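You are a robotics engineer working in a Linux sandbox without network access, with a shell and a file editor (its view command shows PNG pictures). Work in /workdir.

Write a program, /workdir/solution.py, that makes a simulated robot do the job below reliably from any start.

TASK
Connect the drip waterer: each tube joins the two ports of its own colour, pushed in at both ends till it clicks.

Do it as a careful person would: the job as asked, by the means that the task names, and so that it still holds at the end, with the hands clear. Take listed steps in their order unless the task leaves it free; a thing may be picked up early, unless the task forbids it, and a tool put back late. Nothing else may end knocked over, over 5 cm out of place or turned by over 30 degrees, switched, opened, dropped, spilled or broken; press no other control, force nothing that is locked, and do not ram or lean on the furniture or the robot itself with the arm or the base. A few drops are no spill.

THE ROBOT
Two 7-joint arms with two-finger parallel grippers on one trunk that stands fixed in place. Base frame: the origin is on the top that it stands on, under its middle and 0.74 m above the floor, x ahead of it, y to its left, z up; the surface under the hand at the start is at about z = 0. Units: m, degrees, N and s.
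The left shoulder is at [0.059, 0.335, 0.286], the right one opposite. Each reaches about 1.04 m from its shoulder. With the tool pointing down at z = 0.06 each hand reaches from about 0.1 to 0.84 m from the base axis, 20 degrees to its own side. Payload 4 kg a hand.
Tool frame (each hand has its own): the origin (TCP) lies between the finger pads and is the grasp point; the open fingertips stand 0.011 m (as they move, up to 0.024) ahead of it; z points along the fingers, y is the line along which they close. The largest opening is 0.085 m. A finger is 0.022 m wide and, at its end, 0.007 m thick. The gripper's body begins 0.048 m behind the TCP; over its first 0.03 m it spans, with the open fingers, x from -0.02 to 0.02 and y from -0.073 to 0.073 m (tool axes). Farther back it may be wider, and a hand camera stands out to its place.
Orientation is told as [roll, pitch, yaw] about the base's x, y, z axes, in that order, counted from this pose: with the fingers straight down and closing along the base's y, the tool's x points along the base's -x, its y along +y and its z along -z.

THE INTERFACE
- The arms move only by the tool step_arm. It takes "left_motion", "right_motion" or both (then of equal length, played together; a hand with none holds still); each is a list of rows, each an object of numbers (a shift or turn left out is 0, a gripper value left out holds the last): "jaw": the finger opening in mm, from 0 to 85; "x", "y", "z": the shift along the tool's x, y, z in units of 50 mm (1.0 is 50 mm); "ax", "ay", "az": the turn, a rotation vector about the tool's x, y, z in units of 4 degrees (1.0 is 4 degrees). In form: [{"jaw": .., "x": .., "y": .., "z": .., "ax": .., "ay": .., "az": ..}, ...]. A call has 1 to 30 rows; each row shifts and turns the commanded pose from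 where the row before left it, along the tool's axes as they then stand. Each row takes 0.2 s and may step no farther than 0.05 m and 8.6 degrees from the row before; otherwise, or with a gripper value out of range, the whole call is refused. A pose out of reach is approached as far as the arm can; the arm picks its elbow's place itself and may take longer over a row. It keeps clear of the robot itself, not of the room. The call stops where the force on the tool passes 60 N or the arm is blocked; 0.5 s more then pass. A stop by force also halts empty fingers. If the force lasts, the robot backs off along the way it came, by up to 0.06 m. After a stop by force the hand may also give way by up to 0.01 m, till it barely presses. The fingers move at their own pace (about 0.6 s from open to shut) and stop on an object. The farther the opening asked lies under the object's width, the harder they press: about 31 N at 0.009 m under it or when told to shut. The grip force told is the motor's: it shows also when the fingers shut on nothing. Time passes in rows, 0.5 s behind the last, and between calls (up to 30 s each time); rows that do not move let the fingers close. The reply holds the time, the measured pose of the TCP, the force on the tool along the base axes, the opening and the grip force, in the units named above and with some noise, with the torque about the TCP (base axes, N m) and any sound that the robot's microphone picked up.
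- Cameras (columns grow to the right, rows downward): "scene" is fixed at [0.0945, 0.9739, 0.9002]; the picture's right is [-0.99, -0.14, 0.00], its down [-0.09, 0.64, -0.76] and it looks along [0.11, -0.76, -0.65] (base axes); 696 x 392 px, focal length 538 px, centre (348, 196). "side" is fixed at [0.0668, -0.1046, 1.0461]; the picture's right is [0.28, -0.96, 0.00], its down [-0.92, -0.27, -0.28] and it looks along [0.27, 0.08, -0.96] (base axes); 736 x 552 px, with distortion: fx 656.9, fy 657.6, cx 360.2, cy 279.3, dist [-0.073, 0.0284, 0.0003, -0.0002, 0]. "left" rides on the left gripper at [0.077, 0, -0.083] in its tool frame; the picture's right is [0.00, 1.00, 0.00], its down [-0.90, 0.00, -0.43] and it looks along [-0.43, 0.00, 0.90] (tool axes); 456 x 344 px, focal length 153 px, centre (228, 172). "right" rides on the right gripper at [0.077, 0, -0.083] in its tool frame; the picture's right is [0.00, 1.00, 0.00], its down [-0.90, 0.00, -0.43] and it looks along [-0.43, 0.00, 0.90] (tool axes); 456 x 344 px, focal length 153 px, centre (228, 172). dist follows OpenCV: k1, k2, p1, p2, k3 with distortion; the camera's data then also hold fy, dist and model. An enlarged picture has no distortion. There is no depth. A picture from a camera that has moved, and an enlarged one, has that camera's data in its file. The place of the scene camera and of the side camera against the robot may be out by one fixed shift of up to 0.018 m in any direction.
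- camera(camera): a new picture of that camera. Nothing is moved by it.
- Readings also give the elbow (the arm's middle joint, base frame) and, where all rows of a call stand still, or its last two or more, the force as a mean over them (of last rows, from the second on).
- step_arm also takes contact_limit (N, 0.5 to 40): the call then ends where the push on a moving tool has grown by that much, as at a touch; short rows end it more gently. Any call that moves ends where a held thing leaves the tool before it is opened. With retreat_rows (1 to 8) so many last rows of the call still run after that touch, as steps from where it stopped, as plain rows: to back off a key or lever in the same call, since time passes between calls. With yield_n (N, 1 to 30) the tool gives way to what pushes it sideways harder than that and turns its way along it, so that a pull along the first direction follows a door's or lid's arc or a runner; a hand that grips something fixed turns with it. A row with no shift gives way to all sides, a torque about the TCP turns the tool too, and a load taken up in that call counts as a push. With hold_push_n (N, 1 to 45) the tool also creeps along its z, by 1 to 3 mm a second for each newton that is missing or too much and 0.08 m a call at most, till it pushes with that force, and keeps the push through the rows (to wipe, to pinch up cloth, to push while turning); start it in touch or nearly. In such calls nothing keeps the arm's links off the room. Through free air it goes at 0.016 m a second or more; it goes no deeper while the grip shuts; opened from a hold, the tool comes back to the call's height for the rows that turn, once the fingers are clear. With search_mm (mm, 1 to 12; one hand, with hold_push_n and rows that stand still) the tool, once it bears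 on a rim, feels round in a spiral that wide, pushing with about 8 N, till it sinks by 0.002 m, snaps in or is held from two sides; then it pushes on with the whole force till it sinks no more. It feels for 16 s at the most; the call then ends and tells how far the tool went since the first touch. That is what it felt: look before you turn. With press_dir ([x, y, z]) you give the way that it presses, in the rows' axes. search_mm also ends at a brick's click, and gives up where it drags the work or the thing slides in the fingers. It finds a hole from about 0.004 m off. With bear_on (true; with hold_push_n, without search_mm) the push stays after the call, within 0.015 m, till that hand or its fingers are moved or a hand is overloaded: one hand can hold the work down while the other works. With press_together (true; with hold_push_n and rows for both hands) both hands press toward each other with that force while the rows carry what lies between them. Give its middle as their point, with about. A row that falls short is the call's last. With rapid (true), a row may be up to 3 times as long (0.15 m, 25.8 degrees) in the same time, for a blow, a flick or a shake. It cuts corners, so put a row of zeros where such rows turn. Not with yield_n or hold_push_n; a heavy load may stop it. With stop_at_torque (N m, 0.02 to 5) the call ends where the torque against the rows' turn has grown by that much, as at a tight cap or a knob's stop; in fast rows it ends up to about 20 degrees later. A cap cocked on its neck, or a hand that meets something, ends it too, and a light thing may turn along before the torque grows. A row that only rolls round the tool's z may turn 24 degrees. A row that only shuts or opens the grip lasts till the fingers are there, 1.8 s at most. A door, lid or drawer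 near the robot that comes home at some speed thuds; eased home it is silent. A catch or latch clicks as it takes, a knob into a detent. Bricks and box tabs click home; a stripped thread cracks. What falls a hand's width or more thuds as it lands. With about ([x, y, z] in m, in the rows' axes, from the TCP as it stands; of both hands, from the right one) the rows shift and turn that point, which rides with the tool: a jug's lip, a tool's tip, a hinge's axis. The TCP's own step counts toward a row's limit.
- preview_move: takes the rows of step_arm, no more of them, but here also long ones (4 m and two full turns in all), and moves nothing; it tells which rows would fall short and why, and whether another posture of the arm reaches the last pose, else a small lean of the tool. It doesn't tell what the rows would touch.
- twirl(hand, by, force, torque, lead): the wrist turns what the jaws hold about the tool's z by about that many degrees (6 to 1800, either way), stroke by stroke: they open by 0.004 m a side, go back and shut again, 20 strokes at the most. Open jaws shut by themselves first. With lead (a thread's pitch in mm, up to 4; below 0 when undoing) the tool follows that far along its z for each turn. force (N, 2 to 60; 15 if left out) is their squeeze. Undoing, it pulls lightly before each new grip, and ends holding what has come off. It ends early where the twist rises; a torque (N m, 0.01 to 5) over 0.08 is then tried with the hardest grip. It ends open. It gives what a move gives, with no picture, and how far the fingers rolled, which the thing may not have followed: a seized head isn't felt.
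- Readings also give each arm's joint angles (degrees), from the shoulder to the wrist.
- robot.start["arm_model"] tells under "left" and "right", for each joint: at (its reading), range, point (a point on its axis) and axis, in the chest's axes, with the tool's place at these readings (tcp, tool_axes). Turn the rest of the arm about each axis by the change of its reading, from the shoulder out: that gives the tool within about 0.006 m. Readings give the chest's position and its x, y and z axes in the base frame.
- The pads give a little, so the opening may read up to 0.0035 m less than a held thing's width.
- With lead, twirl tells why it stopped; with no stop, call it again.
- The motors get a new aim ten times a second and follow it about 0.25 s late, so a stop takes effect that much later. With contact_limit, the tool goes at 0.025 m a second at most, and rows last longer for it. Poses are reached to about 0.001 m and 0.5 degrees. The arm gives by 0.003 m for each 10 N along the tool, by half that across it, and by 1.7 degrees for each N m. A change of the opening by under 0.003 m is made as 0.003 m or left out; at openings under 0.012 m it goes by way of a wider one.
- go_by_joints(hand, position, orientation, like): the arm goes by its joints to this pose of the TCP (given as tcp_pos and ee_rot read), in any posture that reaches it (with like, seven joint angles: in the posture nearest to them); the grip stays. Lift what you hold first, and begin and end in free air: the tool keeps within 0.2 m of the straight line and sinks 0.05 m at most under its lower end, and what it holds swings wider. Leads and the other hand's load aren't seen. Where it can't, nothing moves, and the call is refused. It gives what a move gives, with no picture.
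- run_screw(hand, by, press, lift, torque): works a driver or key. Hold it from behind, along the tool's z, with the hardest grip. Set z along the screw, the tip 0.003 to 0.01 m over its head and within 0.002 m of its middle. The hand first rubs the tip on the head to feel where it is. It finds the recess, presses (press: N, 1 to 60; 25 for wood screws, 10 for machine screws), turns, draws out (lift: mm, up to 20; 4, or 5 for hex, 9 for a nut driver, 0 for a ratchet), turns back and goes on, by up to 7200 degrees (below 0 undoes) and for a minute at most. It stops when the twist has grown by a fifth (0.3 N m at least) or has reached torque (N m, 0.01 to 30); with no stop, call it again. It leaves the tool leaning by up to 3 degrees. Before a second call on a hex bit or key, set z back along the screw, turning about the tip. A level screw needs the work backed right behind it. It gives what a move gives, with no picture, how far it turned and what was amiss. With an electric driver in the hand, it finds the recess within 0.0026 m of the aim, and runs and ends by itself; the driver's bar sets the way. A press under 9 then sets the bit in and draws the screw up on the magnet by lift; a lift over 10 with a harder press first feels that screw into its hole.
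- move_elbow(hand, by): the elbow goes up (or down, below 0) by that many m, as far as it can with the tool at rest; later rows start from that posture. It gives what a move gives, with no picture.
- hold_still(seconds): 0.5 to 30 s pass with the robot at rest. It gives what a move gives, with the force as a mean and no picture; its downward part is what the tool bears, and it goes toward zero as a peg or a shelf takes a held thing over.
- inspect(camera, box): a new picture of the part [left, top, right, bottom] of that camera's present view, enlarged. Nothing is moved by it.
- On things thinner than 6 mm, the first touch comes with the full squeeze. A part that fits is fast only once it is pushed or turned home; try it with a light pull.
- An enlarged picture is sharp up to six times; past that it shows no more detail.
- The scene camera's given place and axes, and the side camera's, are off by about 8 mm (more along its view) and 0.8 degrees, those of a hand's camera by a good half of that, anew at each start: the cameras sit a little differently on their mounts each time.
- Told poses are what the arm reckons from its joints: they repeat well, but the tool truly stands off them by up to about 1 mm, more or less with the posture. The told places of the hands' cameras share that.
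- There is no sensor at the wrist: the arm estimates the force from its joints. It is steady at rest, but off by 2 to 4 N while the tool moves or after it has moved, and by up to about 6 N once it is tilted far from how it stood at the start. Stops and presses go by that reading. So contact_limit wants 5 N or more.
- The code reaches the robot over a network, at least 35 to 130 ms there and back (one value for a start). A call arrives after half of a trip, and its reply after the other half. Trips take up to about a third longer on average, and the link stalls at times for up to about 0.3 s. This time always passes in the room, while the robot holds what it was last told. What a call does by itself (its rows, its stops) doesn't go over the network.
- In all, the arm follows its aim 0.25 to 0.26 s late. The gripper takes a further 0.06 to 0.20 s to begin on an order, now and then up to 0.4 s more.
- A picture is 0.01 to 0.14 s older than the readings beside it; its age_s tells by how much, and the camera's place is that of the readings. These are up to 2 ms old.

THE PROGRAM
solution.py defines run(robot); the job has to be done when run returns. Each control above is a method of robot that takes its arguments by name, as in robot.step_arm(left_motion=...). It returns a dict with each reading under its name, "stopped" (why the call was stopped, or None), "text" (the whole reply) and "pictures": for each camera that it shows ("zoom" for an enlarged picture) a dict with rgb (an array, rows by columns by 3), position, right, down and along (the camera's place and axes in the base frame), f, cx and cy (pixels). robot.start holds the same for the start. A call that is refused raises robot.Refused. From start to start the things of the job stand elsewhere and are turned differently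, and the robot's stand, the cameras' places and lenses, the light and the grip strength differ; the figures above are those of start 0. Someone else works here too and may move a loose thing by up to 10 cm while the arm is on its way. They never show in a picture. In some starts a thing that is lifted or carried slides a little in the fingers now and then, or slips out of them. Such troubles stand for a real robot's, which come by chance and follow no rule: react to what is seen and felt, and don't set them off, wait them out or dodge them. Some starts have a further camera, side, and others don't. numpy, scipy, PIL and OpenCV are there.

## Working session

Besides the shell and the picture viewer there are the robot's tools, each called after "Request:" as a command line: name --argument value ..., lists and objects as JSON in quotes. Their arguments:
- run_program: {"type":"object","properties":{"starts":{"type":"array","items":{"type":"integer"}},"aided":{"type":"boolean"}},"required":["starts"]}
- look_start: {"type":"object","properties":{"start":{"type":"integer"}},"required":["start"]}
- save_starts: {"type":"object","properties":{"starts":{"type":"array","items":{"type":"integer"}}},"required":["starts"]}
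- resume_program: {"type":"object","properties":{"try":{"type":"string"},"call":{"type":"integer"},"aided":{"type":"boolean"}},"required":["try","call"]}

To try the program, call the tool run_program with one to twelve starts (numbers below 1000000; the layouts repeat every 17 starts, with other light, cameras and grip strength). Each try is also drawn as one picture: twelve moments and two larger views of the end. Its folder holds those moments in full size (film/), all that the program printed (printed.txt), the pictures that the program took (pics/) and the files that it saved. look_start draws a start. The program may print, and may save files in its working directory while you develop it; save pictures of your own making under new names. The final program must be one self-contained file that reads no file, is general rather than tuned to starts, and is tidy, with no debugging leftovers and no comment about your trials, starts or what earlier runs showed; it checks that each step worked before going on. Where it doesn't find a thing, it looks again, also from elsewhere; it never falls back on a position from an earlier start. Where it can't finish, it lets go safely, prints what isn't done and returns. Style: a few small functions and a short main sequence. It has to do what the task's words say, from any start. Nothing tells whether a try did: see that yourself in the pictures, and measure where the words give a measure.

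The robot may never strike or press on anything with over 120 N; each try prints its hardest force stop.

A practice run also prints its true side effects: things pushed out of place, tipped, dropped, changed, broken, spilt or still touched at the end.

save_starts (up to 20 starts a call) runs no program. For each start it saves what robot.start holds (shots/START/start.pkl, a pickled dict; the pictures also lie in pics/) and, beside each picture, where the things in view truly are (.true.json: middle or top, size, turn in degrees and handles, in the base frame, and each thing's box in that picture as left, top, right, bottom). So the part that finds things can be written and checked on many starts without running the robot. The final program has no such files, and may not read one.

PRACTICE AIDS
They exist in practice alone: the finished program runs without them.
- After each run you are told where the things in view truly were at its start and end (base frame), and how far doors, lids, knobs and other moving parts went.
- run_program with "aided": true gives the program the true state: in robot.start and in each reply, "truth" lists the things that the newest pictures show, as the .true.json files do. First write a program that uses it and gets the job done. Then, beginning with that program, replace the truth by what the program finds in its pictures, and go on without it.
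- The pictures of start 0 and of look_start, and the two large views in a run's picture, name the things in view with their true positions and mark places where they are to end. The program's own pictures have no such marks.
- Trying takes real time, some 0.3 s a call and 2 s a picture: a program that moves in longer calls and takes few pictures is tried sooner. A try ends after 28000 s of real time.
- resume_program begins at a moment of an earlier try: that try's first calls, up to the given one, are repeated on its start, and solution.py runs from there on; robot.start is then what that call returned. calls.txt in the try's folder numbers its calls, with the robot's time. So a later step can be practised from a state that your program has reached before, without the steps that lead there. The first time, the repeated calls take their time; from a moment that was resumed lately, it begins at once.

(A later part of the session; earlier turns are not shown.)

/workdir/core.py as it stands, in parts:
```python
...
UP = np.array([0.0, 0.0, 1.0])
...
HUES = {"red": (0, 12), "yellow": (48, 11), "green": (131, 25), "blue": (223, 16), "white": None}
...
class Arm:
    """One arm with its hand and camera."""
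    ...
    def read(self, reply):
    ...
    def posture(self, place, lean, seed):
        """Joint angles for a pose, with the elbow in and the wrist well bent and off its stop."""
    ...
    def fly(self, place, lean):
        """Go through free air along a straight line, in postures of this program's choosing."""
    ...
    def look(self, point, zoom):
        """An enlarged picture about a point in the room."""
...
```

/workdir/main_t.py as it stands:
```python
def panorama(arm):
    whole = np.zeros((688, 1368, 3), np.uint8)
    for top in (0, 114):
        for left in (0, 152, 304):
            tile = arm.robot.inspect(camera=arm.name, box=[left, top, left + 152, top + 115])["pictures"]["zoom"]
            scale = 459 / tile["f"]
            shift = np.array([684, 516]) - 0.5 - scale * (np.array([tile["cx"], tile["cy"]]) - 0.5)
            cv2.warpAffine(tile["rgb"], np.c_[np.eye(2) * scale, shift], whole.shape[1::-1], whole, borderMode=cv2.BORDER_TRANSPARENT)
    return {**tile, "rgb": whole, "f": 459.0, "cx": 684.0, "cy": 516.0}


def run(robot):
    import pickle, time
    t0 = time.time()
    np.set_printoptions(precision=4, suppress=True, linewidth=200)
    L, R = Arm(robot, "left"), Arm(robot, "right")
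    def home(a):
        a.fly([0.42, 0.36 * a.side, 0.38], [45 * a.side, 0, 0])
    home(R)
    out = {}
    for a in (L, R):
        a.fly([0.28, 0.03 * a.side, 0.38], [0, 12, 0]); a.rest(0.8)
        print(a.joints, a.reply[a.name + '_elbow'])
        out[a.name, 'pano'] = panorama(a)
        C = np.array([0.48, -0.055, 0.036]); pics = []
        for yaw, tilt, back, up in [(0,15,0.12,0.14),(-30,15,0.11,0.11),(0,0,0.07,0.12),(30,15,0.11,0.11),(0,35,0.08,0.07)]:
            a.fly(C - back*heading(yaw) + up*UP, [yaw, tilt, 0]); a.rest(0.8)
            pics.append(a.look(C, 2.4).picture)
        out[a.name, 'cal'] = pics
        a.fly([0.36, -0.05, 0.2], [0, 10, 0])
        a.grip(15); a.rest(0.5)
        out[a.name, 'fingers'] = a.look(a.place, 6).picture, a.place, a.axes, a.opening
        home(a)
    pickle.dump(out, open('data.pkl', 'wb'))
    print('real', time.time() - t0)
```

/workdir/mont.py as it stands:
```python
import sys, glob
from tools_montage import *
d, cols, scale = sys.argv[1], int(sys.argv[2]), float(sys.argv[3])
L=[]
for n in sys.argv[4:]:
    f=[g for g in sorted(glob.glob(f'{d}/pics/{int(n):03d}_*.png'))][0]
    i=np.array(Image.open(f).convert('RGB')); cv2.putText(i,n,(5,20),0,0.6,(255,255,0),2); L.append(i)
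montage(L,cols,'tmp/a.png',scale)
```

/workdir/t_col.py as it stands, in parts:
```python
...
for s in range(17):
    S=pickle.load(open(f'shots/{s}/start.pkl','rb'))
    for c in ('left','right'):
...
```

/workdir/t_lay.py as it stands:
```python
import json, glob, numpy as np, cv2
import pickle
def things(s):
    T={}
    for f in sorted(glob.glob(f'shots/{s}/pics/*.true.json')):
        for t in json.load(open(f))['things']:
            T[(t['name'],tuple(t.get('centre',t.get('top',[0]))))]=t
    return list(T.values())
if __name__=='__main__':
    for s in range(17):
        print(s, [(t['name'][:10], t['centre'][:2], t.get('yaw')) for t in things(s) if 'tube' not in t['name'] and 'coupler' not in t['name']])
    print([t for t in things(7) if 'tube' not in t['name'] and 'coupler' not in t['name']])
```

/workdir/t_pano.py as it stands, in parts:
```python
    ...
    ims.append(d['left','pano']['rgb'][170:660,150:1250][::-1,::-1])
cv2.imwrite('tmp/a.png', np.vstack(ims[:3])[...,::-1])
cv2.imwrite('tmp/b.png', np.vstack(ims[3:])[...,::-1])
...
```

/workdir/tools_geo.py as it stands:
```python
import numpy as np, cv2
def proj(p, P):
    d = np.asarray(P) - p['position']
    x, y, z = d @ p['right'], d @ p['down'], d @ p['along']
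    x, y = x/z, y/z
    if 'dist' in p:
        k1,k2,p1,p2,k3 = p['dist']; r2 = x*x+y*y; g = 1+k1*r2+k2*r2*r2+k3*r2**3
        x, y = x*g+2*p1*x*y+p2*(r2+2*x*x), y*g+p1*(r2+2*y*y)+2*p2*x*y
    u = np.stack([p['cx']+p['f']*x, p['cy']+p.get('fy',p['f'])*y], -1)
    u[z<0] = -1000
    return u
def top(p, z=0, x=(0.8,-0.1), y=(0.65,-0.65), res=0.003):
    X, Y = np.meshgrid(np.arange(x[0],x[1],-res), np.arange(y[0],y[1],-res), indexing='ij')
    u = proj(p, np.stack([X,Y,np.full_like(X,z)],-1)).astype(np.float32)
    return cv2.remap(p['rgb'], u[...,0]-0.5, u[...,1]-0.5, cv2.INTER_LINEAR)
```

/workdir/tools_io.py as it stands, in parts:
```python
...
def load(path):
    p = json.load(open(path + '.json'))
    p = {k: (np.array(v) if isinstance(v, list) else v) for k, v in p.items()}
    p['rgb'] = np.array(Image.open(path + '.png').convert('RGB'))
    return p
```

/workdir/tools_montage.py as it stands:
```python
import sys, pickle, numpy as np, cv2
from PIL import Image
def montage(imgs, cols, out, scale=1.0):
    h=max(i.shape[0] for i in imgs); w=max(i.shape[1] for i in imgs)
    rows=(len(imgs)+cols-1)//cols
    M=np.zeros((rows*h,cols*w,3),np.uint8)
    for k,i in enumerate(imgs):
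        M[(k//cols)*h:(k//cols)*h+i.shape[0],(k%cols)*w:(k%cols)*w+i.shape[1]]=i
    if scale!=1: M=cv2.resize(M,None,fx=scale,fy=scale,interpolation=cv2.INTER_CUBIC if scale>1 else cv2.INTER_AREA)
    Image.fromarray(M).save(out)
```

```bash
cd /workdir && cat > t_top.py <<'E'
import pickle, numpy as np, cv2
from tools_geo import *
from tools_montage import *
L=[]
for s in range(17):
    st=pickle.load(open(f'shots/{s}/start.pkl','rb'))
    p=st['pictures'].get('side') or st['pictures']['right']
    p={k:(np.array(v) if isinstance(v,list) else v) for k,v in p.items()}
    i=top(p,0.07,x=(0.78,0.38),y=(0.48,-0.48),res=0.0021).copy(); cv2.putText(i,str(s),(5,20),0,0.6,(255,255,0),2); L.append(i)
montage(L,3,'tmp/a.png')
E
python3 t_top.py
```

```text
(no output)
```

View /workdir/tmp/a.png

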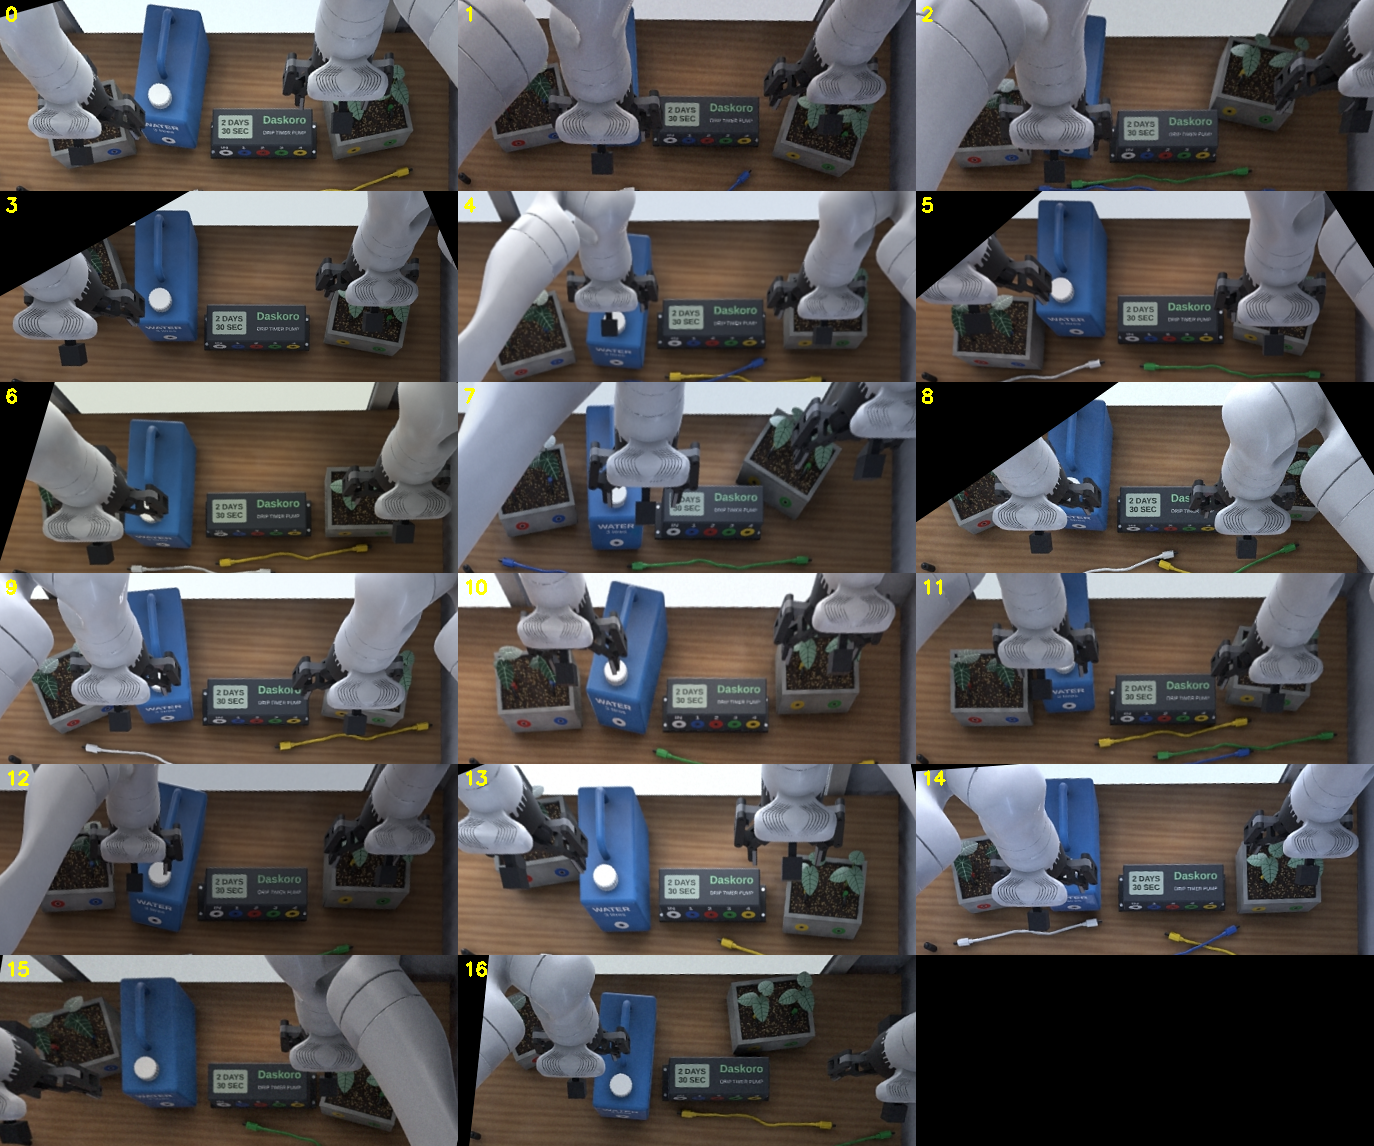

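```bash
cd /workdir && cat > t_reach.py <<'E'
import pickle, time, sys, json, glob
exec(open('core.py').read()); exec(open('core2.py').read())
from t_lay import things
np.set_printoptions(precision=3, suppress=True, linewidth=200)
class Rb: pass
def couplers(s):
    T=things(s); out=[]
    for c in HUES:
        tube=[t for t in T if t['name']==c+' tube']
        for t in T:
            if t['name']==c+' coupler' and tube:
                p=np.array(t['centre']); co=np.array(tube[0]['corners']); e=co[np.linalg.norm(co-p,axis=1).argmin()]
                out.append((c,p,np.degrees(np.arctan2(p[1]-e[1],p[0]-e[0]))))
    return out
if __name__=='__main__':
  t0=time.time(); n=0
  for s in range(17):
    rb=Rb(); rb.start=pickle.load(open(f'shots/{s}/start.pkl','rb'))
    A={1:Arm(rb,'left'),-1:Arm(rb,'right')}
    cs=couplers(s); 
    for c,p,yaw in cs:
        side=1 if yaw>0 else -1; a=A[side]
        def st(a,yaw,t,r):
            global n; n+=1
            seed=a.joints.copy(); seed[6]=140-yaw*a.side
            return a.posture(p+0.02*UP,[yaw,t,r],seed)[1]
        r=[st(a,yaw,t,0) for t in (12,28)]
        if max(r)>1:
            print(s,len(cs),c,p[:2],round(yaw),np.array(r),'t20',round(st(a,yaw,20,0),2),'roll',np.array([st(a,yaw,t,15*side*k) for t in (12,28) for k in (1,-1)]),'other',np.array([st(A[-side],yaw-180*side,t,0) for t in (0,15)]))
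  print((time.time()-t0)/n)
E
python3 t_reach.py
```

```text
0 10 red [0.209 0.297] 84 [2.55  1.608] t20 2.03 roll [1.199 4.382 0.744 2.309] other [0.    0.149]
0 10 red [ 0.157 -0.26 ] -93 [2.463 1.321] t20 1.88 roll [1.575 6.083 0.755 1.632] other [0. 0.]
0 10 green [ 0.375 -0.406] -81 [1.198 0.354] t20 0.67 roll [0.287 2.927 0.    1.533] other [27.94  61.145]
0 10 blue [ 0.244 -0.258] -96 [1.333 0.442] t20 0.9 roll [0.337 2.529 0.    1.027] other [0. 0.]
1 10 red [0.22  0.277] 90 [1.93  1.081] t20 1.52 roll [0.846 2.984 0.288 1.696] other [0. 0.]
1 10 red [ 0.224 -0.282] -87 [1.969 1.176] t20 1.6 roll [0.858 3.427 0.349 1.885] other [0. 0.]
1 10 green [ 0.275 -0.302] -99 [1.221 0.476] t20 0.86 roll [0.357 2.296 0.    1.212] other [0.   3.32]
1 10 blue [0.286 0.325] 90 [1.312 0.814] t20 1.1 roll [0.102 3.248 0.    1.724] other [ 0.    16.319]
3 10 red [0.229 0.352] 87 [2.588 1.937] t20 2.24 roll [1.159 7.699 0.925 3.104] other [ 0.    22.107]
3 10 red [ 0.207 -0.207] -93 [1.254 0.194] t20 0.71 roll [0.395 2.037 0.    0.611] other [0. 0.]
3 10 blue [0.287 0.324] 90 [1.291 0.788] t20 1.07 roll [0.088 3.225 0.    1.704] other [ 0.    16.023]
4 10 red [0.217 0.271] 96 [1.829 0.896] t20 1.37 roll [0.816 2.727 0.169 1.433] other [0.001 0.001]
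4 10 red [ 0.252 -0.287] -87 [1.621 0.934] t20 1.31 roll [0.478 3.257 0.052 1.831] other [0.    0.142]
4 10 green [ 0.391 -0.4  ] -75 [1.174 0.311] t20 0.67 roll [0.23  2.857 0.001 1.497] other [28.087 61.321]
5 10 red [0.195 0.243] 93 [1.811 0.789] t20 1.3 roll [0.923 2.53  0.15  1.218] other [0.001 0.001]
5 10 red [ 0.215 -0.316] -90 [2.36  1.639] t20 2.01 roll [1.204 5.208 0.742 2.395] other [0.001 4.769]
5 10 blue [ 0.275 -0.344] -93 [1.528 1.028] t20 1.34 roll [0.513 3.51  0.054 2.354] other [ 0.    22.613]
6 10 red [0.201 0.294] 87 [2.506 1.574] t20 2.02 roll [1.27  4.134 0.753 2.348] other [0.    0.003]
6 10 red [ 0.185 -0.264] -90 [2.235 1.218] t20 1.73 roll [1.24  3.15  0.541 1.712] other [0.017 0.   ]
6 10 green [ 0.326 -0.377] -93 [1.047 0.503] t20 0.7 roll [0.379 3.07  0.    1.537] other [ 9.348 41.933]
7 10 red [0.143 0.326] 99 [3.715 2.317] t20 2.91 roll [ 2.309 14.44   1.615  2.757] other [0.001 2.913]
7 10 red [ 0.238 -0.225] -81 [1.271 0.46 ] t20 0.88 roll [0.211 2.663 0.001 1.177] other [0. 0.]
8 10 red [0.225 0.41 ] 105 [2.388 1.811] t20 2.1 roll [1.024 4.049 0.785 3.109] other [10.869 43.613]
8 10 blue [ 0.262 -0.317] -90 [1.657 1.048] t20 1.38 roll [0.475 3.454 0.116 1.898] other [ 0.    10.107]
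9 10 red [0.248 0.232] 84 [1.217 0.373] t20 0.79 roll [0.121 2.583 0.    1.041] other [0.017 0.   ]
9 10 red [ 0.205 -0.326] -93 [2.63  1.766] t20 2.28 roll [1.384 5.419 0.899 2.526] other [0.015 8.008]
9 10 green [ 0.364 -0.393] -81 [1.146 0.472] t20 0.58 roll [0.292 3.01  0.    1.637] other [21.336 54.757]
9 10 blue [0.291 0.349] 87 [1.392 1.046] t20 1.26 roll [0.186 3.537 0.016 2.063] other [ 0.    27.355]
10 10 red [0.245 0.399] 93 [2.357 1.868] t20 2.08 roll [0.891 4.93  0.795 3.523] other [ 8.135 42.892]
10 10 yellow [ 0.407 -0.395] -81 [1.019 0.022] t20 0.62 roll [0.081 2.648 0.    0.969] other [28.736 61.076]
10 10 blue [0.29  0.295] 93 [1.021 0.386] t20 0.77 roll [0.087 2.784 0.    1.193] other [0.003 3.52 ]
11 10 red [0.182 0.356] 96 [3.112 2.313] t20 2.82 roll [ 1.824 15.464  1.409  3.144] other [ 0.    19.123]
12 10 red [0.247 0.416] 90 [2.437 2.063] t20 2.19 roll [0.908 5.01  0.934 3.359] other [15.657 50.796]
12 10 blue [ 0.215 -0.27 ] -90 [1.922 1.038] t20 1.5 roll [0.874 3.084 0.273 1.655] other [0.018 0.   ]
13 10 red [0.278 0.37 ] 87 [1.667 1.404] t20 1.58 roll [0.412 3.939 0.336 2.474] other [ 0.    34.802]
13 10 green [ 0.279 -0.328] -96 [1.351 0.727] t20 1.05 roll [0.434 3.131 0.    1.569] other [ 0.    15.587]
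14 10 red [0.228 0.206] 90 [1.081 0.07 ] t20 0.6 roll [0.123 2.123 0.    0.579] other [0.    0.004]
14 10 red [ 0.239 -0.353] -87 [2.426 1.805] t20 2.09 roll [1.033 5.215 0.792 3.053] other [ 0.    23.518]
14 10 green [ 0.256 -0.259] -99 [1.141 0.248] t20 0.7 roll [0.215 2.029 0.    0.835] other [0. 0.]
15 10 red [0.296 0.41 ] 84 [1.468 1.488] t20 1.54 roll [0.452 3.808 0.363 2.702] other [18.69  53.368]
15 10 green [ 0.318 -0.372] -99 [1.009 0.378] t20 0.64 roll [0.392 2.939 0.    1.338] other [ 6.131 37.429]
15 10 blue [ 0.278 -0.315] -84 [1.503 1.024] t20 1.3 roll [0.303 2.823 0.04  2.401] other [ 0.    12.013]
16 10 red [0.268 0.351] 81 [2.2   1.615] t20 1.81 roll [0.63  4.294 0.557 2.707] other [ 0.   26.29]
16 10 red [ 0.194 -0.202] -99 [1.24  0.124] t20 0.67 roll [0.539 1.712 0.    0.432] other [0.01 0.01]
16 10 green [ 0.405 -0.429] -78 [1.248 0.262] t20 0.83 roll [0.235 2.707 0.    1.256] other [41.402 74.075]
16 10 blue [0.213 0.23 ] 96 [1.423 0.405] t20 0.91 roll [0.546 2.109 0.018 0.841] other [0. 0.]
16 10 blue [ 0.272 -0.264] -84 [1.193 0.544] t20 0.89 roll [0.087 2.359 0.009 1.338] other [0.017 0.01 ]
0.015273139081193727
```

```bash
cd /workdir && python3 mont.py runs/006_start0 3 1 86 90 101 147 150 160 206 209 220 264 268 276; python3 - <<'E'
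import pickle
st=pickle.load(open('/workdir/shots/0/start.pkl','rb'))
print(st['arm_model']['left'])
E
```

```text
{'at': [-5.74, 15.28, -33.9, 97.66, 9.0, 69.8, 149.62], 'range': [[-175.0, 175.0], [-126.0, 126.0], [-175.0, 175.0], [2.0, 145.0], [-175.0, 175.0], [-117.0, 117.0], [-175.0, 175.0]], 'point': [[0.06, 0.33, -0.1283], [0.0595, 0.3353, 0.0], [0.114, 0.3472, 0.203], [0.1663, 0.3472, 0.4069], [0.3322, 0.2427, 0.3358], [0.4179, 0.1924, 0.2992], [0.4178, 0.1922, 0.1318]], 'axis': [[0.0, 0.0, -1.0], [-0.0999, 0.995, 0.0], [0.2622, 0.0263, 0.9647], [0.4523, 0.8797, -0.147], [0.8099, -0.4741, -0.3454], [0.5052, 0.863, -0.0001], [-0.0001, -0.0001, -1.0]], 'slides': [False, False, False, False, False, False, False], 'tcp': [0.4178, 0.1922, -0.0103], 'tool_axes': [[-1.0, -0.0006, 0.0001], [-0.0006, 1.0, -0.0001], [-0.0001, -0.0001, -1.0]]}
```

View /workdir/tmp/a.png

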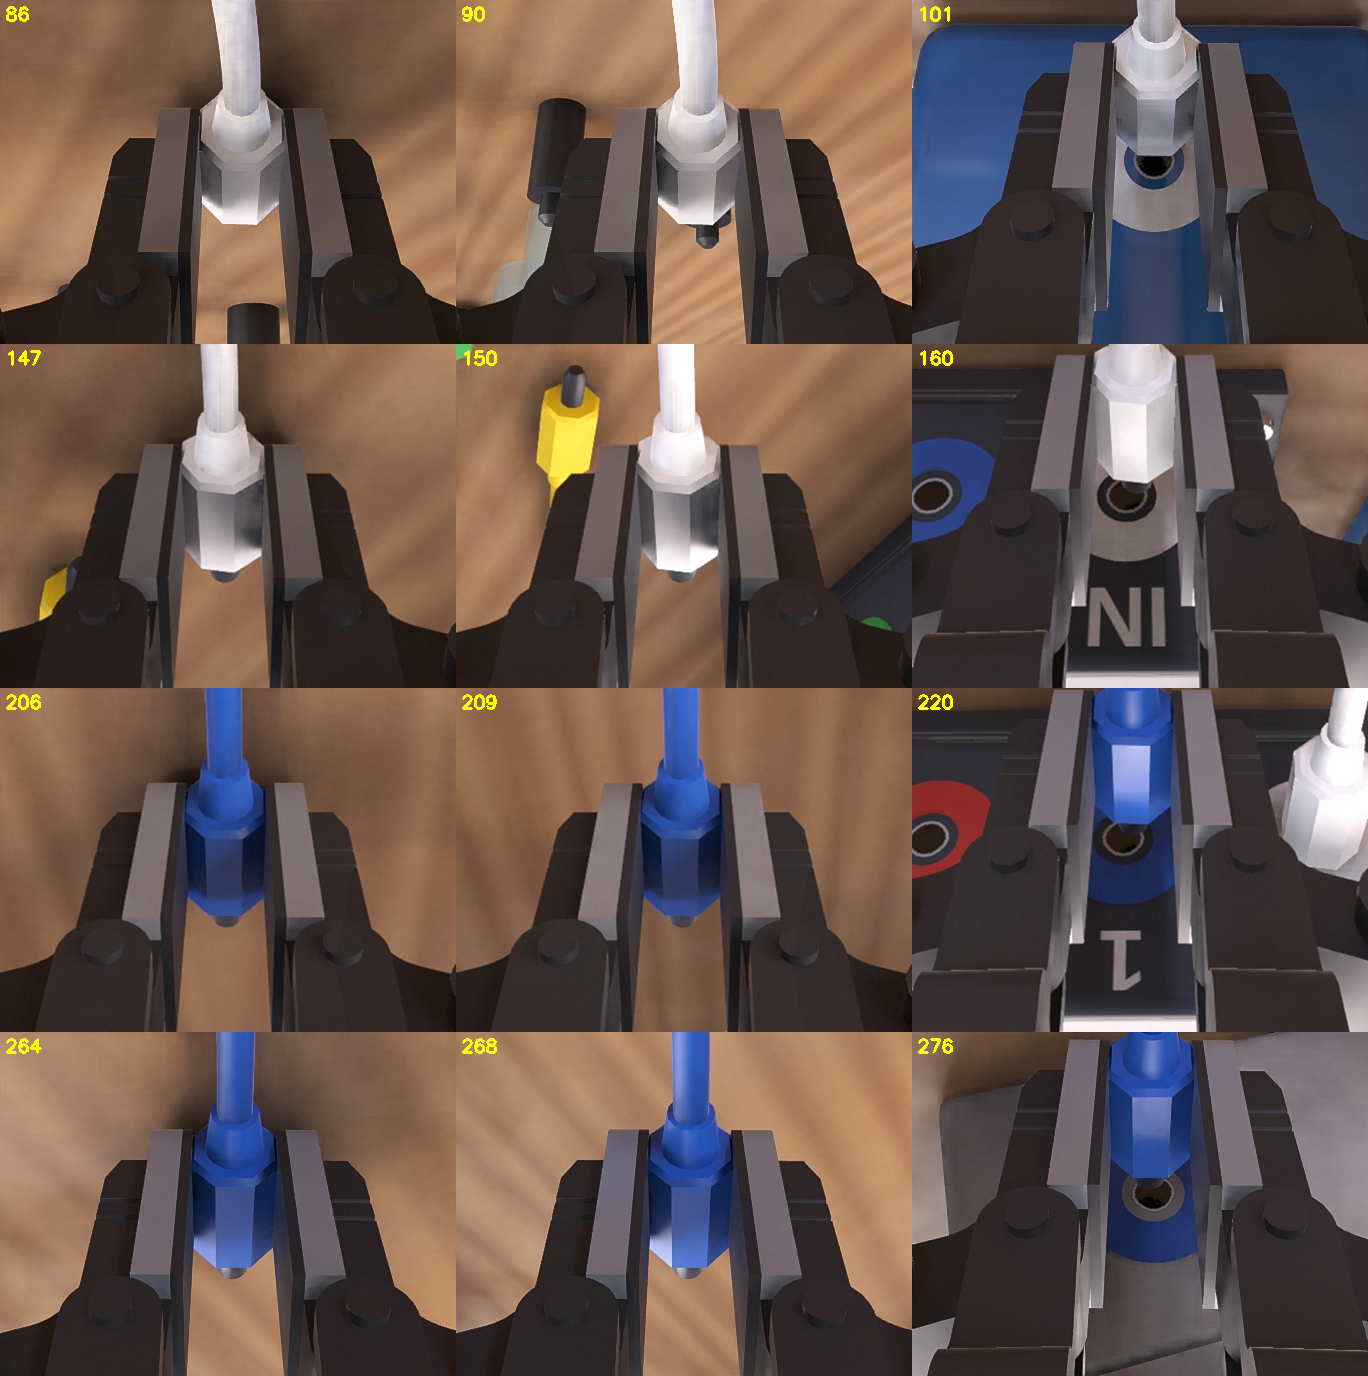

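```bash
cd /workdir && python3 - <<'E'
s=open('main_t.py').read()
s=s.replace("        print(a.joints, a.reply[a.name + '_elbow'])\n","").replace("    print('real', time.time() - t0)","")
s=s.replace("for a in (L, R):","for a in (L,):")
s=s.replace("a.fly([0.36, -0.05, 0.2], [0, 10, 0])","a.fly([0.30, 0.0, 0.25], [0, 10, 0])").replace("a.look(a.place, 6)","a.look(a.place+a.axes[:,2]*0.01, 6)")
open('main_t.py','w').write(s)
E
cat core.py core2.py main_t.py > solution.py
```

```text
(no output)
```

Request:
run_program --starts '[0,5,6,9,10,11,12,13,14,15,16]'

```text
start 0: the program ran to its end; ended at 43 s after 36 calls; force stops 0; side effects: none; picture: runs/008_start0/film.png
truly, at the start (base frame, m): red tube middle [0.183, 0.018, 0.003]; red coupler middle [0.209, 0.297, 0.007], turned -7.0 degrees; red coupler middle [0.157, -0.26, 0.007], turned -8.0 degrees; blue tube middle [0.265, -0.01, 0.003]; blue coupler middle [0.286, 0.239, 0.007], turned -7.0 degrees; blue coupler middle [0.244, -0.258, 0.007], turned -7.0 degrees; green tube middle [0.349, -0.223, 0.004]; green coupler middle [0.324, -0.04, 0.007], turned 6.0 degrees; green coupler middle [0.375, -0.406, 0.007], turned 6.0 degrees; yellow tube middle [0.407, -0.216, 0.004]; yellow coupler middle [0.365, -0.068, 0.007], turned 15.0 degrees; yellow coupler middle [0.449, -0.365, 0.007], turned 15.0 degrees; white tube middle [0.346, 0.233, 0.004]; white coupler middle [0.293, 0.368, 0.007], turned 20.0 degrees; white coupler middle [0.398, 0.099, 0.007], turned 20.0 degrees; black velvet planter middle [0.537, 0.32, 0.077], turned -78.0 degrees
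truly, at the end (base frame, m): red tube middle [0.183, 0.018, 0.003]; red coupler middle [0.209, 0.297, 0.007], turned -7.0 degrees; red coupler middle [0.157, -0.26, 0.007], turned -8.0 degrees; blue tube middle [0.265, -0.01, 0.003]; blue coupler middle [0.286, 0.239, 0.007], turned -7.0 degrees; blue coupler middle [0.244, -0.258, 0.007], turned -7.0 degrees; green tube middle [0.349, -0.223, 0.004]; green coupler middle [0.324, -0.04, 0.007], turned 6.0 degrees; green coupler middle [0.375, -0.406, 0.007], turned 6.0 degrees; yellow tube middle [0.407, -0.216, 0.004]; yellow coupler middle [0.365, -0.068, 0.007], turned 15.0 degrees; yellow coupler middle [0.449, -0.365, 0.007], turned 15.0 degrees; white tube middle [0.346, 0.233, 0.004]; white coupler middle [0.293, 0.368, 0.007], turned 20.0 degrees; white coupler middle [0.398, 0.099, 0.007], turned 20.0 degrees; black velvet planter middle [0.537, 0.32, 0.077], turned -78.0 degrees

start 5: the program ran to its end; ended at 43 s after 36 calls; force stops 0; side effects: none; picture: runs/008_start5/film.png
truly, at the start (base frame, m): red tube middle [0.205, -0.037, 0.003]; red coupler middle [0.195, 0.243, 0.007], turned 0.0 degrees; red coupler middle [0.215, -0.316, 0.007], turned 0.0 degrees; blue tube middle [0.296, -0.095, 0.003]; blue coupler middle [0.317, 0.154, 0.007], turned -7.0 degrees; blue coupler middle [0.275, -0.344, 0.007], turned -7.0 degrees; green tube middle [0.418, -0.192, 0.004]; green coupler middle [0.428, -0.007, 0.007], turned -4.0 degrees; green coupler middle [0.41, -0.376, 0.007], turned -4.0 degrees; yellow tube middle [0.344, -0.208, 0.004]; yellow coupler middle [0.359, -0.055, 0.007], turned -7.0 degrees; yellow coupler middle [0.328, -0.362, 0.007], turned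 -7.0 degrees; white tube middle [0.404, 0.254, 0.004]; white coupler middle [0.372, 0.395, 0.007], turned 11.0 degrees; white coupler middle [0.434, 0.113, 0.007], turned 11.0 degrees; water canister middle [0.61, 0.143, 0.083], turned -91.0 degrees
truly, at the end (base frame, m): red tube middle [0.205, -0.037, 0.003]; red coupler middle [0.195, 0.243, 0.007], turned 0.0 degrees; red coupler middle [0.215, -0.316, 0.007], turned 0.0 degrees; blue tube middle [0.296, -0.095, 0.003]; blue coupler middle [0.317, 0.154, 0.007], turned -7.0 degrees; blue coupler middle [0.275, -0.344, 0.007], turned -7.0 degrees; green tube middle [0.418, -0.192, 0.004]; green coupler middle [0.428, -0.007, 0.007], turned -4.0 degrees; green coupler middle [0.41, -0.376, 0.007], turned -4.0 degrees; yellow tube middle [0.344, -0.208, 0.004]; yellow coupler middle [0.359, -0.055, 0.007], turned -7.0 degrees; yellow coupler middle [0.328, -0.362, 0.007], turned -7.0 degrees; white tube middle [0.404, 0.254, 0.004]; white coupler middle [0.372, 0.395, 0.007], turned 11.0 degrees; white coupler middle [0.434, 0.113, 0.007], turned 11.0 degrees; black velvet planter middle [0.492, 0.308, 0.077], turned -93.0 degrees

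start 6: the program ran to its end; ended at 42 s after 35 calls; force stops 0; side effects: none; picture: runs/008_start6/film.png
truly, at the start (base frame, m): red tube middle [0.193, 0.015, 0.003]; red coupler middle [0.201, 0.294, 0.007], turned -4.0 degrees; red coupler middle [0.185, -0.264, 0.007], turned -4.0 degrees; blue tube middle [0.293, 0.112, 0.003]; blue coupler middle [0.328, 0.359, 0.007], turned -10.0 degrees; blue coupler middle [0.257, -0.135, 0.007], turned -10.0 degrees; green tube middle [0.332, -0.193, 0.004]; green coupler middle [0.338, -0.008, 0.007], turned -3.0 degrees; green coupler middle [0.326, -0.377, 0.007], turned -3.0 degrees; yellow tube middle [0.437, -0.132, 0.004]; yellow coupler middle [0.422, 0.021, 0.007], turned 5.0 degrees; yellow coupler middle [0.452, -0.286, 0.007], turned 4.0 degrees; white tube middle [0.405, 0.074, 0.004]; white coupler middle [0.41, 0.219, 0.007], turned -3.0 degrees; white coupler middle [0.399, -0.07, 0.007], turned -4.0 degrees; silver dragon planter middle [0.543, -0.284, 0.077], turned -90.0 degrees
truly, at the end (base frame, m): red tube middle [0.193, 0.015, 0.003]; red coupler middle [0.201, 0.294, 0.007], turned -4.0 degrees; red coupler middle [0.185, -0.264, 0.007], turned -4.0 degrees; blue tube middle [0.293, 0.112, 0.003]; blue coupler middle [0.328, 0.359, 0.007], turned -10.0 degrees; blue coupler middle [0.257, -0.135, 0.007], turned -10.0 degrees; green tube middle [0.332, -0.193, 0.004]; green coupler middle [0.338, -0.008, 0.007], turned -3.0 degrees; green coupler middle [0.326, -0.377, 0.007], turned -3.0 degrees; yellow tube middle [0.437, -0.132, 0.004]; yellow coupler middle [0.422, 0.021, 0.007], turned 5.0 degrees; yellow coupler middle [0.452, -0.286, 0.007],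 turned 4.0 degrees; white tube middle [0.405, 0.074, 0.004]; white coupler middle [0.41, 0.219, 0.007], turned -3.0 degrees; white coupler middle [0.399, -0.07, 0.007], turned -4.0 degrees; silver dragon planter middle [0.543, -0.284, 0.077], turned -90.0 degrees

start 9: the program ran to its end; ended at 47 s after 36 calls; force stops 0; side effects: none; picture: runs/008_start9/film.png
truly, at the start (base frame, m): red tube middle [0.226, -0.047, 0.003]; red coupler middle [0.248, 0.232, 0.007], turned -6.0 degrees; red coupler middle [0.205, -0.326, 0.007], turned -7.0 degrees; blue tube middle [0.277, 0.1, 0.003]; blue coupler middle [0.291, 0.349, 0.007], turned -5.0 degrees; blue coupler middle [0.263, -0.149, 0.007], turned -5.0 degrees; green tube middle [0.33, -0.212, 0.004]; green coupler middle [0.295, -0.031, 0.007], turned 9.0 degrees; green coupler middle [0.364, -0.393, 0.007], turned 9.0 degrees; yellow tube middle [0.454, -0.271, 0.004]; yellow coupler middle [0.433, -0.118, 0.007], turned 7.0 degrees; yellow coupler middle [0.476, -0.424, 0.007], turned 7.0 degrees; white tube middle [0.406, 0.166, 0.004]; white coupler middle [0.429, 0.309, 0.007], turned -11.0 degrees; white coupler middle [0.382, 0.024, 0.007], turned -11.0 degrees; water canister middle [0.602, 0.147, 0.083], turned -85.0 degrees
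truly, at the end (base frame, m): red tube middle [0.226, -0.047, 0.003]; red coupler middle [0.248, 0.232, 0.007], turned -6.0 degrees; red coupler middle [0.205, -0.326, 0.007], turned -7.0 degrees; blue tube middle [0.277, 0.1, 0.003]; blue coupler middle [0.291, 0.349, 0.007], turned -5.0 degrees; blue coupler middle [0.263, -0.149, 0.007], turned -5.0 degrees; green tube middle [0.33, -0.212, 0.004]; green coupler middle [0.295, -0.031, 0.007], turned 9.0 degrees; green coupler middle [0.364, -0.393, 0.007], turned 9.0 degrees; yellow tube middle [0.454, -0.271, 0.004]; yellow coupler middle [0.433, -0.118, 0.007], turned 7.0 degrees; yellow coupler middle [0.476, -0.424, 0.007], turned 7.0 degrees; white tube middle [0.406, 0.166, 0.004]; white coupler middle [0.429, 0.309, 0.007], turned -11.0 degrees; white coupler middle [0.382, 0.024, 0.007], turned -11.0 degrees; black velvet planter middle [0.552, 0.328, 0.077], turned -67.0 degrees

start 10: the program ran to its end; ended at 45 s after 36 calls; force stops 0; side effects: none; picture: runs/008_start10/film.png
truly, at the start (base frame, m): red tube middle [0.254, 0.12, 0.003]; red coupler middle [0.245, 0.399, 0.007], turned 0.0 degrees; red coupler middle [0.263, -0.16, 0.007], turned 0.0 degrees; blue tube middle [0.293, 0.045, 0.003]; blue coupler middle [0.29, 0.295, 0.007], turned -1.0 degrees; blue coupler middle [0.295, -0.204, 0.007], turned -2.0 degrees; green tube middle [0.374, -0.111, 0.004]; green coupler middle [0.43, 0.065, 0.007], turned -19.0 degrees; green coupler middle [0.318, -0.287, 0.007], turned -20.0 degrees; yellow tube middle [0.386, -0.242, 0.004]; yellow coupler middle [0.364, -0.089, 0.008], turned 97.0 degrees; yellow coupler middle [0.407, -0.395, 0.007], turned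 6.0 degrees; white tube middle [0.364, 0.156, 0.004]; white coupler middle [0.348, 0.299, 0.007], turned 5.0 degrees; white coupler middle [0.378, 0.012, 0.007], turned 5.0 degrees; water canister middle [0.596, 0.13, 0.083], turned -103.0 degrees
truly, at the end (base frame, m): red tube middle [0.254, 0.12, 0.003]; red coupler middle [0.245, 0.399, 0.007], turned 0.0 degrees; red coupler middle [0.263, -0.16, 0.007], turned 0.0 degrees; blue tube middle [0.293, 0.045, 0.003]; blue coupler middle [0.29, 0.295, 0.007], turned -1.0 degrees; blue coupler middle [0.295, -0.204, 0.007], turned -2.0 degrees; green tube middle [0.374, -0.111, 0.004]; green coupler middle [0.43, 0.065, 0.007], turned -19.0 degrees; green coupler middle [0.318, -0.287, 0.007], turned -20.0 degrees; yellow tube middle [0.386, -0.242, 0.004]; yellow coupler middle [0.364, -0.089, 0.008], turned 97.0 degrees; yellow coupler middle [0.407, -0.395, 0.007], turned 6.0 degrees; white tube middle [0.364, 0.156, 0.004]; white coupler middle [0.348, 0.299, 0.007], turned 5.0 degrees; white coupler middle [0.378, 0.012, 0.007], turned 5.0 degrees; black velvet planter middle [0.549, 0.326, 0.077], turned -86.0 degrees

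start 11: the program ran to its end; ended at 45 s after 36 calls; force stops 0; side effects: none; picture: runs/008_start11/film.png
truly, at the start (base frame, m): red tube middle [0.209, 0.078, 0.003]; red coupler middle [0.182, 0.356, 0.007], turned 4.0 degrees; red coupler middle [0.236, -0.2, 0.007], turned 3.0 degrees; blue tube middle [0.371, 0.011, 0.003]; blue coupler middle [0.327, 0.257, 0.007], turned 8.0 degrees; blue coupler middle [0.415, -0.234, 0.007], turned 8.0 degrees; green tube middle [0.43, -0.236, 0.004]; green coupler middle [0.409, -0.053, 0.007], turned 5.0 degrees; green coupler middle [0.451, -0.42, 0.007], turned 5.0 degrees; yellow tube middle [0.46, -0.077, 0.004]; yellow coupler middle [0.438, 0.076, 0.007], turned 7.0 degrees; yellow coupler middle [0.482, -0.23, 0.007], turned 7.0 degrees; white tube middle [0.364, 0.243, 0.004]; white coupler middle [0.353, 0.387, 0.007], turned 3.0 degrees; white coupler middle [0.374, 0.099, 0.007], turned 3.0 degrees; silver dragon planter middle [0.582, -0.281, 0.077], turned -97.0 degrees
truly, at the end (base frame, m): red tube middle [0.209, 0.078, 0.003]; red coupler middle [0.182, 0.356, 0.007], turned 4.0 degrees; red coupler middle [0.236, -0.2, 0.007], turned 3.0 degrees; blue tube middle [0.371, 0.011, 0.003]; blue coupler middle [0.327, 0.257, 0.007], turned 8.0 degrees; blue coupler middle [0.415, -0.234, 0.007], turned 8.0 degrees; green tube middle [0.43, -0.236, 0.004]; green coupler middle [0.409, -0.053, 0.007], turned 5.0 degrees; green coupler middle [0.451, -0.42, 0.007], turned 5.0 degrees; yellow tube middle [0.46, -0.077, 0.004]; yellow coupler middle [0.438, 0.076, 0.007], turned 7.0 degrees; yellow coupler middle [0.482, -0.23, 0.007], turned 7.0 degrees; white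 tube middle [0.364, 0.243, 0.004]; white coupler middle [0.353, 0.387, 0.007], turned 3.0 degrees; white coupler middle [0.374, 0.099, 0.007], turned 3.0 degrees; black velvet planter middle [0.545, 0.313, 0.077], turned -90.0 degrees

start 12: the program ran to its end; ended at 44 s after 36 calls; force stops 0; side effects: none; picture: runs/008_start12/film.png
truly, at the start (base frame, m): red tube middle [0.249, 0.138, 0.004]; red coupler middle [0.247, 0.416, 0.007], turned 4.0 degrees; red coupler middle [0.261, -0.139, 0.007], turned 30.0 degrees; blue tube middle [0.252, -0.029, 0.003]; blue coupler middle [0.287, 0.212, 0.007], turned 1.0 degrees; blue coupler middle [0.215, -0.27, 0.007], turned -2.0 degrees; green tube middle [0.376, -0.072, 0.004]; green coupler middle [0.338, 0.109, 0.007], turned 8.0 degrees; green coupler middle [0.417, -0.251, 0.007], turned 10.0 degrees; yellow tube middle [0.341, -0.188, 0.004]; yellow coupler middle [0.276, -0.05, 0.007], turned 31.0 degrees; yellow coupler middle [0.375, -0.338, 0.007], turned 3.0 degrees; white tube middle [0.373, 0.227, 0.004]; white coupler middle [0.349, 0.37, 0.007], turned 8.0 degrees; white coupler middle [0.396, 0.084, 0.007], turned 8.0 degrees; water canister middle [0.578, 0.129, 0.083], turned -103.0 degrees
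truly, at the end (base frame, m): red tube middle [0.249, 0.138, 0.004]; red coupler middle [0.247, 0.416, 0.007], turned 4.0 degrees; red coupler middle [0.261, -0.139, 0.007], turned 30.0 degrees; blue tube middle [0.252, -0.029, 0.003]; blue coupler middle [0.287, 0.212, 0.007], turned 1.0 degrees; blue coupler middle [0.215, -0.27, 0.007], turned -2.0 degrees; green tube middle [0.376, -0.072, 0.004]; green coupler middle [0.338, 0.109, 0.007], turned 8.0 degrees; green coupler middle [0.417, -0.251, 0.007], turned 10.0 degrees; yellow tube middle [0.341, -0.188, 0.004]; yellow coupler middle [0.276, -0.05, 0.007], turned 31.0 degrees; yellow coupler middle [0.375, -0.338, 0.007], turned 3.0 degrees; white tube middle [0.373, 0.227, 0.004]; white coupler middle [0.349, 0.37, 0.007], turned 8.0 degrees; white coupler middle [0.396, 0.084, 0.007], turned 8.0 degrees; black velvet planter middle [0.568, 0.324, 0.077], turned -87.0 degrees

start 13: the program ran to its end; ended at 45 s after 36 calls; force stops 0; side effects: none; picture: runs/008_start13/film.png
truly, at the start (base frame, m): red tube middle [0.265, 0.091, 0.003]; red coupler middle [0.278, 0.37, 0.007], turned -5.0 degrees; red coupler middle [0.253, -0.188, 0.007], turned -5.0 degrees; blue tube middle [0.345, 0.008, 0.003]; blue coupler middle [0.347, 0.257, 0.007], turned -2.0 degrees; blue coupler middle [0.314, -0.238, 0.007], turned -20.0 degrees; green tube middle [0.297, -0.145, 0.004]; green coupler middle [0.317, 0.038, 0.007], turned -4.0 degrees; green coupler middle [0.279, -0.328, 0.007], turned -5.0 degrees; yellow tube middle [0.377, -0.231, 0.004]; yellow coupler middle [0.431, -0.086, 0.007], turned -22.0 degrees; yellow coupler middle [0.323, -0.375, 0.007], turned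 -22.0 degrees; white tube middle [0.384, 0.168, 0.004]; white coupler middle [0.398, 0.312, 0.007], turned -7.0 degrees; white coupler middle [0.369, 0.024, 0.007], turned -7.0 degrees; water canister middle [0.572, 0.139, 0.083], turned -89.0 degrees
truly, at the end (base frame, m): red tube middle [0.265, 0.091, 0.003]; red coupler middle [0.278, 0.37, 0.007], turned -5.0 degrees; red coupler middle [0.253, -0.188, 0.007], turned -5.0 degrees; blue tube middle [0.345, 0.008, 0.003]; blue coupler middle [0.347, 0.257, 0.007], turned -2.0 degrees; blue coupler middle [0.314, -0.238, 0.007], turned -20.0 degrees; green tube middle [0.297, -0.145, 0.004]; green coupler middle [0.317, 0.038, 0.007], turned -4.0 degrees; green coupler middle [0.279, -0.328, 0.007], turned -5.0 degrees; yellow tube middle [0.377, -0.231, 0.004]; yellow coupler middle [0.431, -0.086, 0.007], turned -22.0 degrees; yellow coupler middle [0.323, -0.375, 0.007], turned -22.0 degrees; white tube middle [0.384, 0.168, 0.004]; white coupler middle [0.398, 0.312, 0.007], turned -7.0 degrees; white coupler middle [0.369, 0.024, 0.007], turned -7.0 degrees; silver dragon planter middle [0.514, -0.295, 0.077], turned -95.0 degrees

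start 14: the program ran to its end; ended at 44 s after 36 calls; force stops 0; side effects: none; picture: runs/008_start14/film.png
truly, at the start (base frame, m): red tube middle [0.233, -0.074, 0.003]; red coupler middle [0.228, 0.206, 0.007], turned -1.0 degrees; red coupler middle [0.239, -0.353, 0.007], turned -1.0 degrees; blue tube middle [0.358, 0.051, 0.005]; blue coupler middle [0.307, 0.295, 0.007], turned 4.0 degrees; blue coupler middle [0.435, -0.185, 0.008], turned 116.0 degrees; green tube middle [0.287, -0.077, 0.004]; green coupler middle [0.318, 0.104, 0.007], turned -11.0 degrees; green coupler middle [0.256, -0.259, 0.007], turned -11.0 degrees; yellow tube middle [0.371, -0.204, 0.004]; yellow coupler middle [0.423, -0.059, 0.007], turned -31.0 degrees; yellow coupler middle [0.32, -0.35, 0.007], turned -23.0 degrees; white tube middle [0.434, 0.264, 0.004]; white coupler middle [0.413, 0.407, 0.007], turned 7.0 degrees; white coupler middle [0.454, 0.121, 0.007], turned 7.0 degrees; silver dragon planter middle [0.54, -0.278, 0.077], turned -89.0 degrees
truly, at the end (base frame, m): red tube middle [0.233, -0.074, 0.003]; red coupler middle [0.228, 0.206, 0.007], turned -1.0 degrees; red coupler middle [0.239, -0.353, 0.007], turned -1.0 degrees; blue tube middle [0.358, 0.051, 0.005]; blue coupler middle [0.307, 0.295, 0.007], turned 4.0 degrees; blue coupler middle [0.435, -0.185, 0.008], turned 116.0 degrees; green tube middle [0.287, -0.077, 0.004]; green coupler middle [0.318, 0.104, 0.007], turned -11.0 degrees; green coupler middle [0.256, -0.259, 0.007], turned -11.0 degrees; yellow tube middle [0.371, -0.204, 0.004]; yellow coupler middle [0.423, -0.059, 0.007], turned -31.0 degrees; yellow coupler middle [0.32, -0.35, 0.007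], turned -23.0 degrees; white tube middle [0.434, 0.264, 0.004]; white coupler middle [0.413, 0.407, 0.007], turned 7.0 degrees; white coupler middle [0.454, 0.121, 0.007], turned 7.0 degrees; black velvet planter middle [0.555, 0.323, 0.077], turned -80.0 degrees

start 15: the program ran to its end; ended at 43 s after 36 calls; force stops 0; side effects: none; picture: runs/008_start15/film.png
truly, at the start (base frame, m): red tube middle [0.262, 0.133, 0.005]; red coupler middle [0.296, 0.41, 0.007], turned -9.0 degrees; red coupler middle [0.226, -0.144, 0.007], turned -11.0 degrees; blue tube middle [0.249, -0.068, 0.003]; blue coupler middle [0.209, 0.178, 0.007], turned 5.0 degrees; blue coupler middle [0.278, -0.315, 0.007], turned 8.0 degrees; green tube middle [0.377, -0.2, 0.004]; green coupler middle [0.439, -0.029, 0.007], turned -13.0 degrees; green coupler middle [0.318, -0.372, 0.007], turned -9.0 degrees; yellow tube middle [0.375, -0.187, 0.006]; yellow coupler middle [0.379, -0.032, 0.007], turned -8.0 degrees; yellow coupler middle [0.378, -0.341, 0.007], turned 146.0 degrees; white tube middle [0.354, 0.209, 0.004]; white coupler middle [0.357, 0.354, 0.007], turned -3.0 degrees; white coupler middle [0.35, 0.065, 0.007], turned -3.0 degrees; silver dragon planter middle [0.512, -0.278, 0.077], turned -105.0 degrees
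truly, at the end (base frame, m): red tube middle [0.262, 0.133, 0.005]; red coupler middle [0.296, 0.41, 0.007], turned -9.0 degrees; red coupler middle [0.226, -0.144, 0.007], turned -11.0 degrees; blue tube middle [0.249, -0.068, 0.003]; blue coupler middle [0.209, 0.178, 0.007], turned 5.0 degrees; blue coupler middle [0.278, -0.315, 0.007], turned 8.0 degrees; green tube middle [0.377, -0.2, 0.004]; green coupler middle [0.439, -0.029, 0.007], turned -13.0 degrees; green coupler middle [0.318, -0.372, 0.007], turned -9.0 degrees; yellow tube middle [0.375, -0.187, 0.006]; yellow coupler middle [0.379, -0.032, 0.007], turned -8.0 degrees; yellow coupler middle [0.378, -0.341, 0.007], turned 146.0 degrees; white tube middle [0.354, 0.209, 0.004]; white coupler middle [0.357, 0.354, 0.007], turned -3.0 degrees; white coupler middle [0.35, 0.065, 0.007], turned -3.0 degrees; silver dragon planter middle [0.512, -0.278, 0.077], turned -105.0 degrees

start 16: the program ran to its end; ended at 46 s after 37 calls; force stops 0; side effects: none; picture: runs/008_start16/film.png
truly, at the start (base frame, m): red tube middle [0.241, 0.073, 0.003]; red coupler middle [0.268, 0.351, 0.007], turned -8.0 degrees; red coupler middle [0.194, -0.202, 0.007], turned -8.0 degrees; blue tube middle [0.239, -0.018, 0.006]; blue coupler middle [0.213, 0.23, 0.007], turned 110.0 degrees; blue coupler middle [0.272, -0.264, 0.007], turned 4.0 degrees; green tube middle [0.369, -0.248, 0.004]; green coupler middle [0.333, -0.067, 0.007], turned 10.0 degrees; green coupler middle [0.405, -0.429, 0.007], turned 10.0 degrees; yellow tube middle [0.439, -0.145, 0.004]; yellow coupler middle [0.451, 0.009, 0.007], turned -6.0 degrees; yellow coupler middle [0.426, -0.299, 0.007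], turned -6.0 degrees; white tube middle [0.241, 0.11, 0.006]; white coupler middle [0.309, 0.237, 0.007], turned 131.0 degrees; white coupler middle [0.177, -0.018, 0.007], turned -23.0 degrees; water canister middle [0.555, 0.14, 0.083], turned -94.0 degrees
truly, at the end (base frame, m): red tube middle [0.241, 0.073, 0.003]; red coupler middle [0.268, 0.351, 0.007], turned -8.0 degrees; red coupler middle [0.194, -0.202, 0.007], turned -8.0 degrees; blue tube middle [0.239, -0.018, 0.006]; blue coupler middle [0.213, 0.23, 0.007], turned 110.0 degrees; blue coupler middle [0.272, -0.264, 0.007], turned 4.0 degrees; green tube middle [0.369, -0.248, 0.004]; green coupler middle [0.333, -0.067, 0.007], turned 10.0 degrees; green coupler middle [0.405, -0.429, 0.007], turned 10.0 degrees; yellow tube middle [0.439, -0.145, 0.004]; yellow coupler middle [0.451, 0.009, 0.007], turned -6.0 degrees; yellow coupler middle [0.426, -0.299, 0.007], turned -6.0 degrees; white tube middle [0.241, 0.11, 0.006]; white coupler middle [0.309, 0.237, 0.007], turned 131.0 degrees; white coupler middle [0.177, -0.018, 0.007], turned -23.0 degrees; deck leg middle [0.401, 0.475, 0.02], turned 90.0 degrees
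```

```bash
cd /workdir && cat > t_pano.py <<'E'
import pickle, cv2, numpy as np
from tools_montage import *
ims=[]
for s in (0,5,6,9,10,11,12,13,14,15,16):
    d=pickle.load(open(f'runs/008_start{s}/data.pkl','rb'))
    i=d['left','pano']['rgb'][290:660,200:1170][::-1,::-1].copy(); cv2.putText(i,str(s),(5,30),0,1,(255,255,0),2); ims.append(i)
montage(ims,2,'tmp/a.png',0.75)
E
python3 t_pano.py
```

```text
(no output)
```

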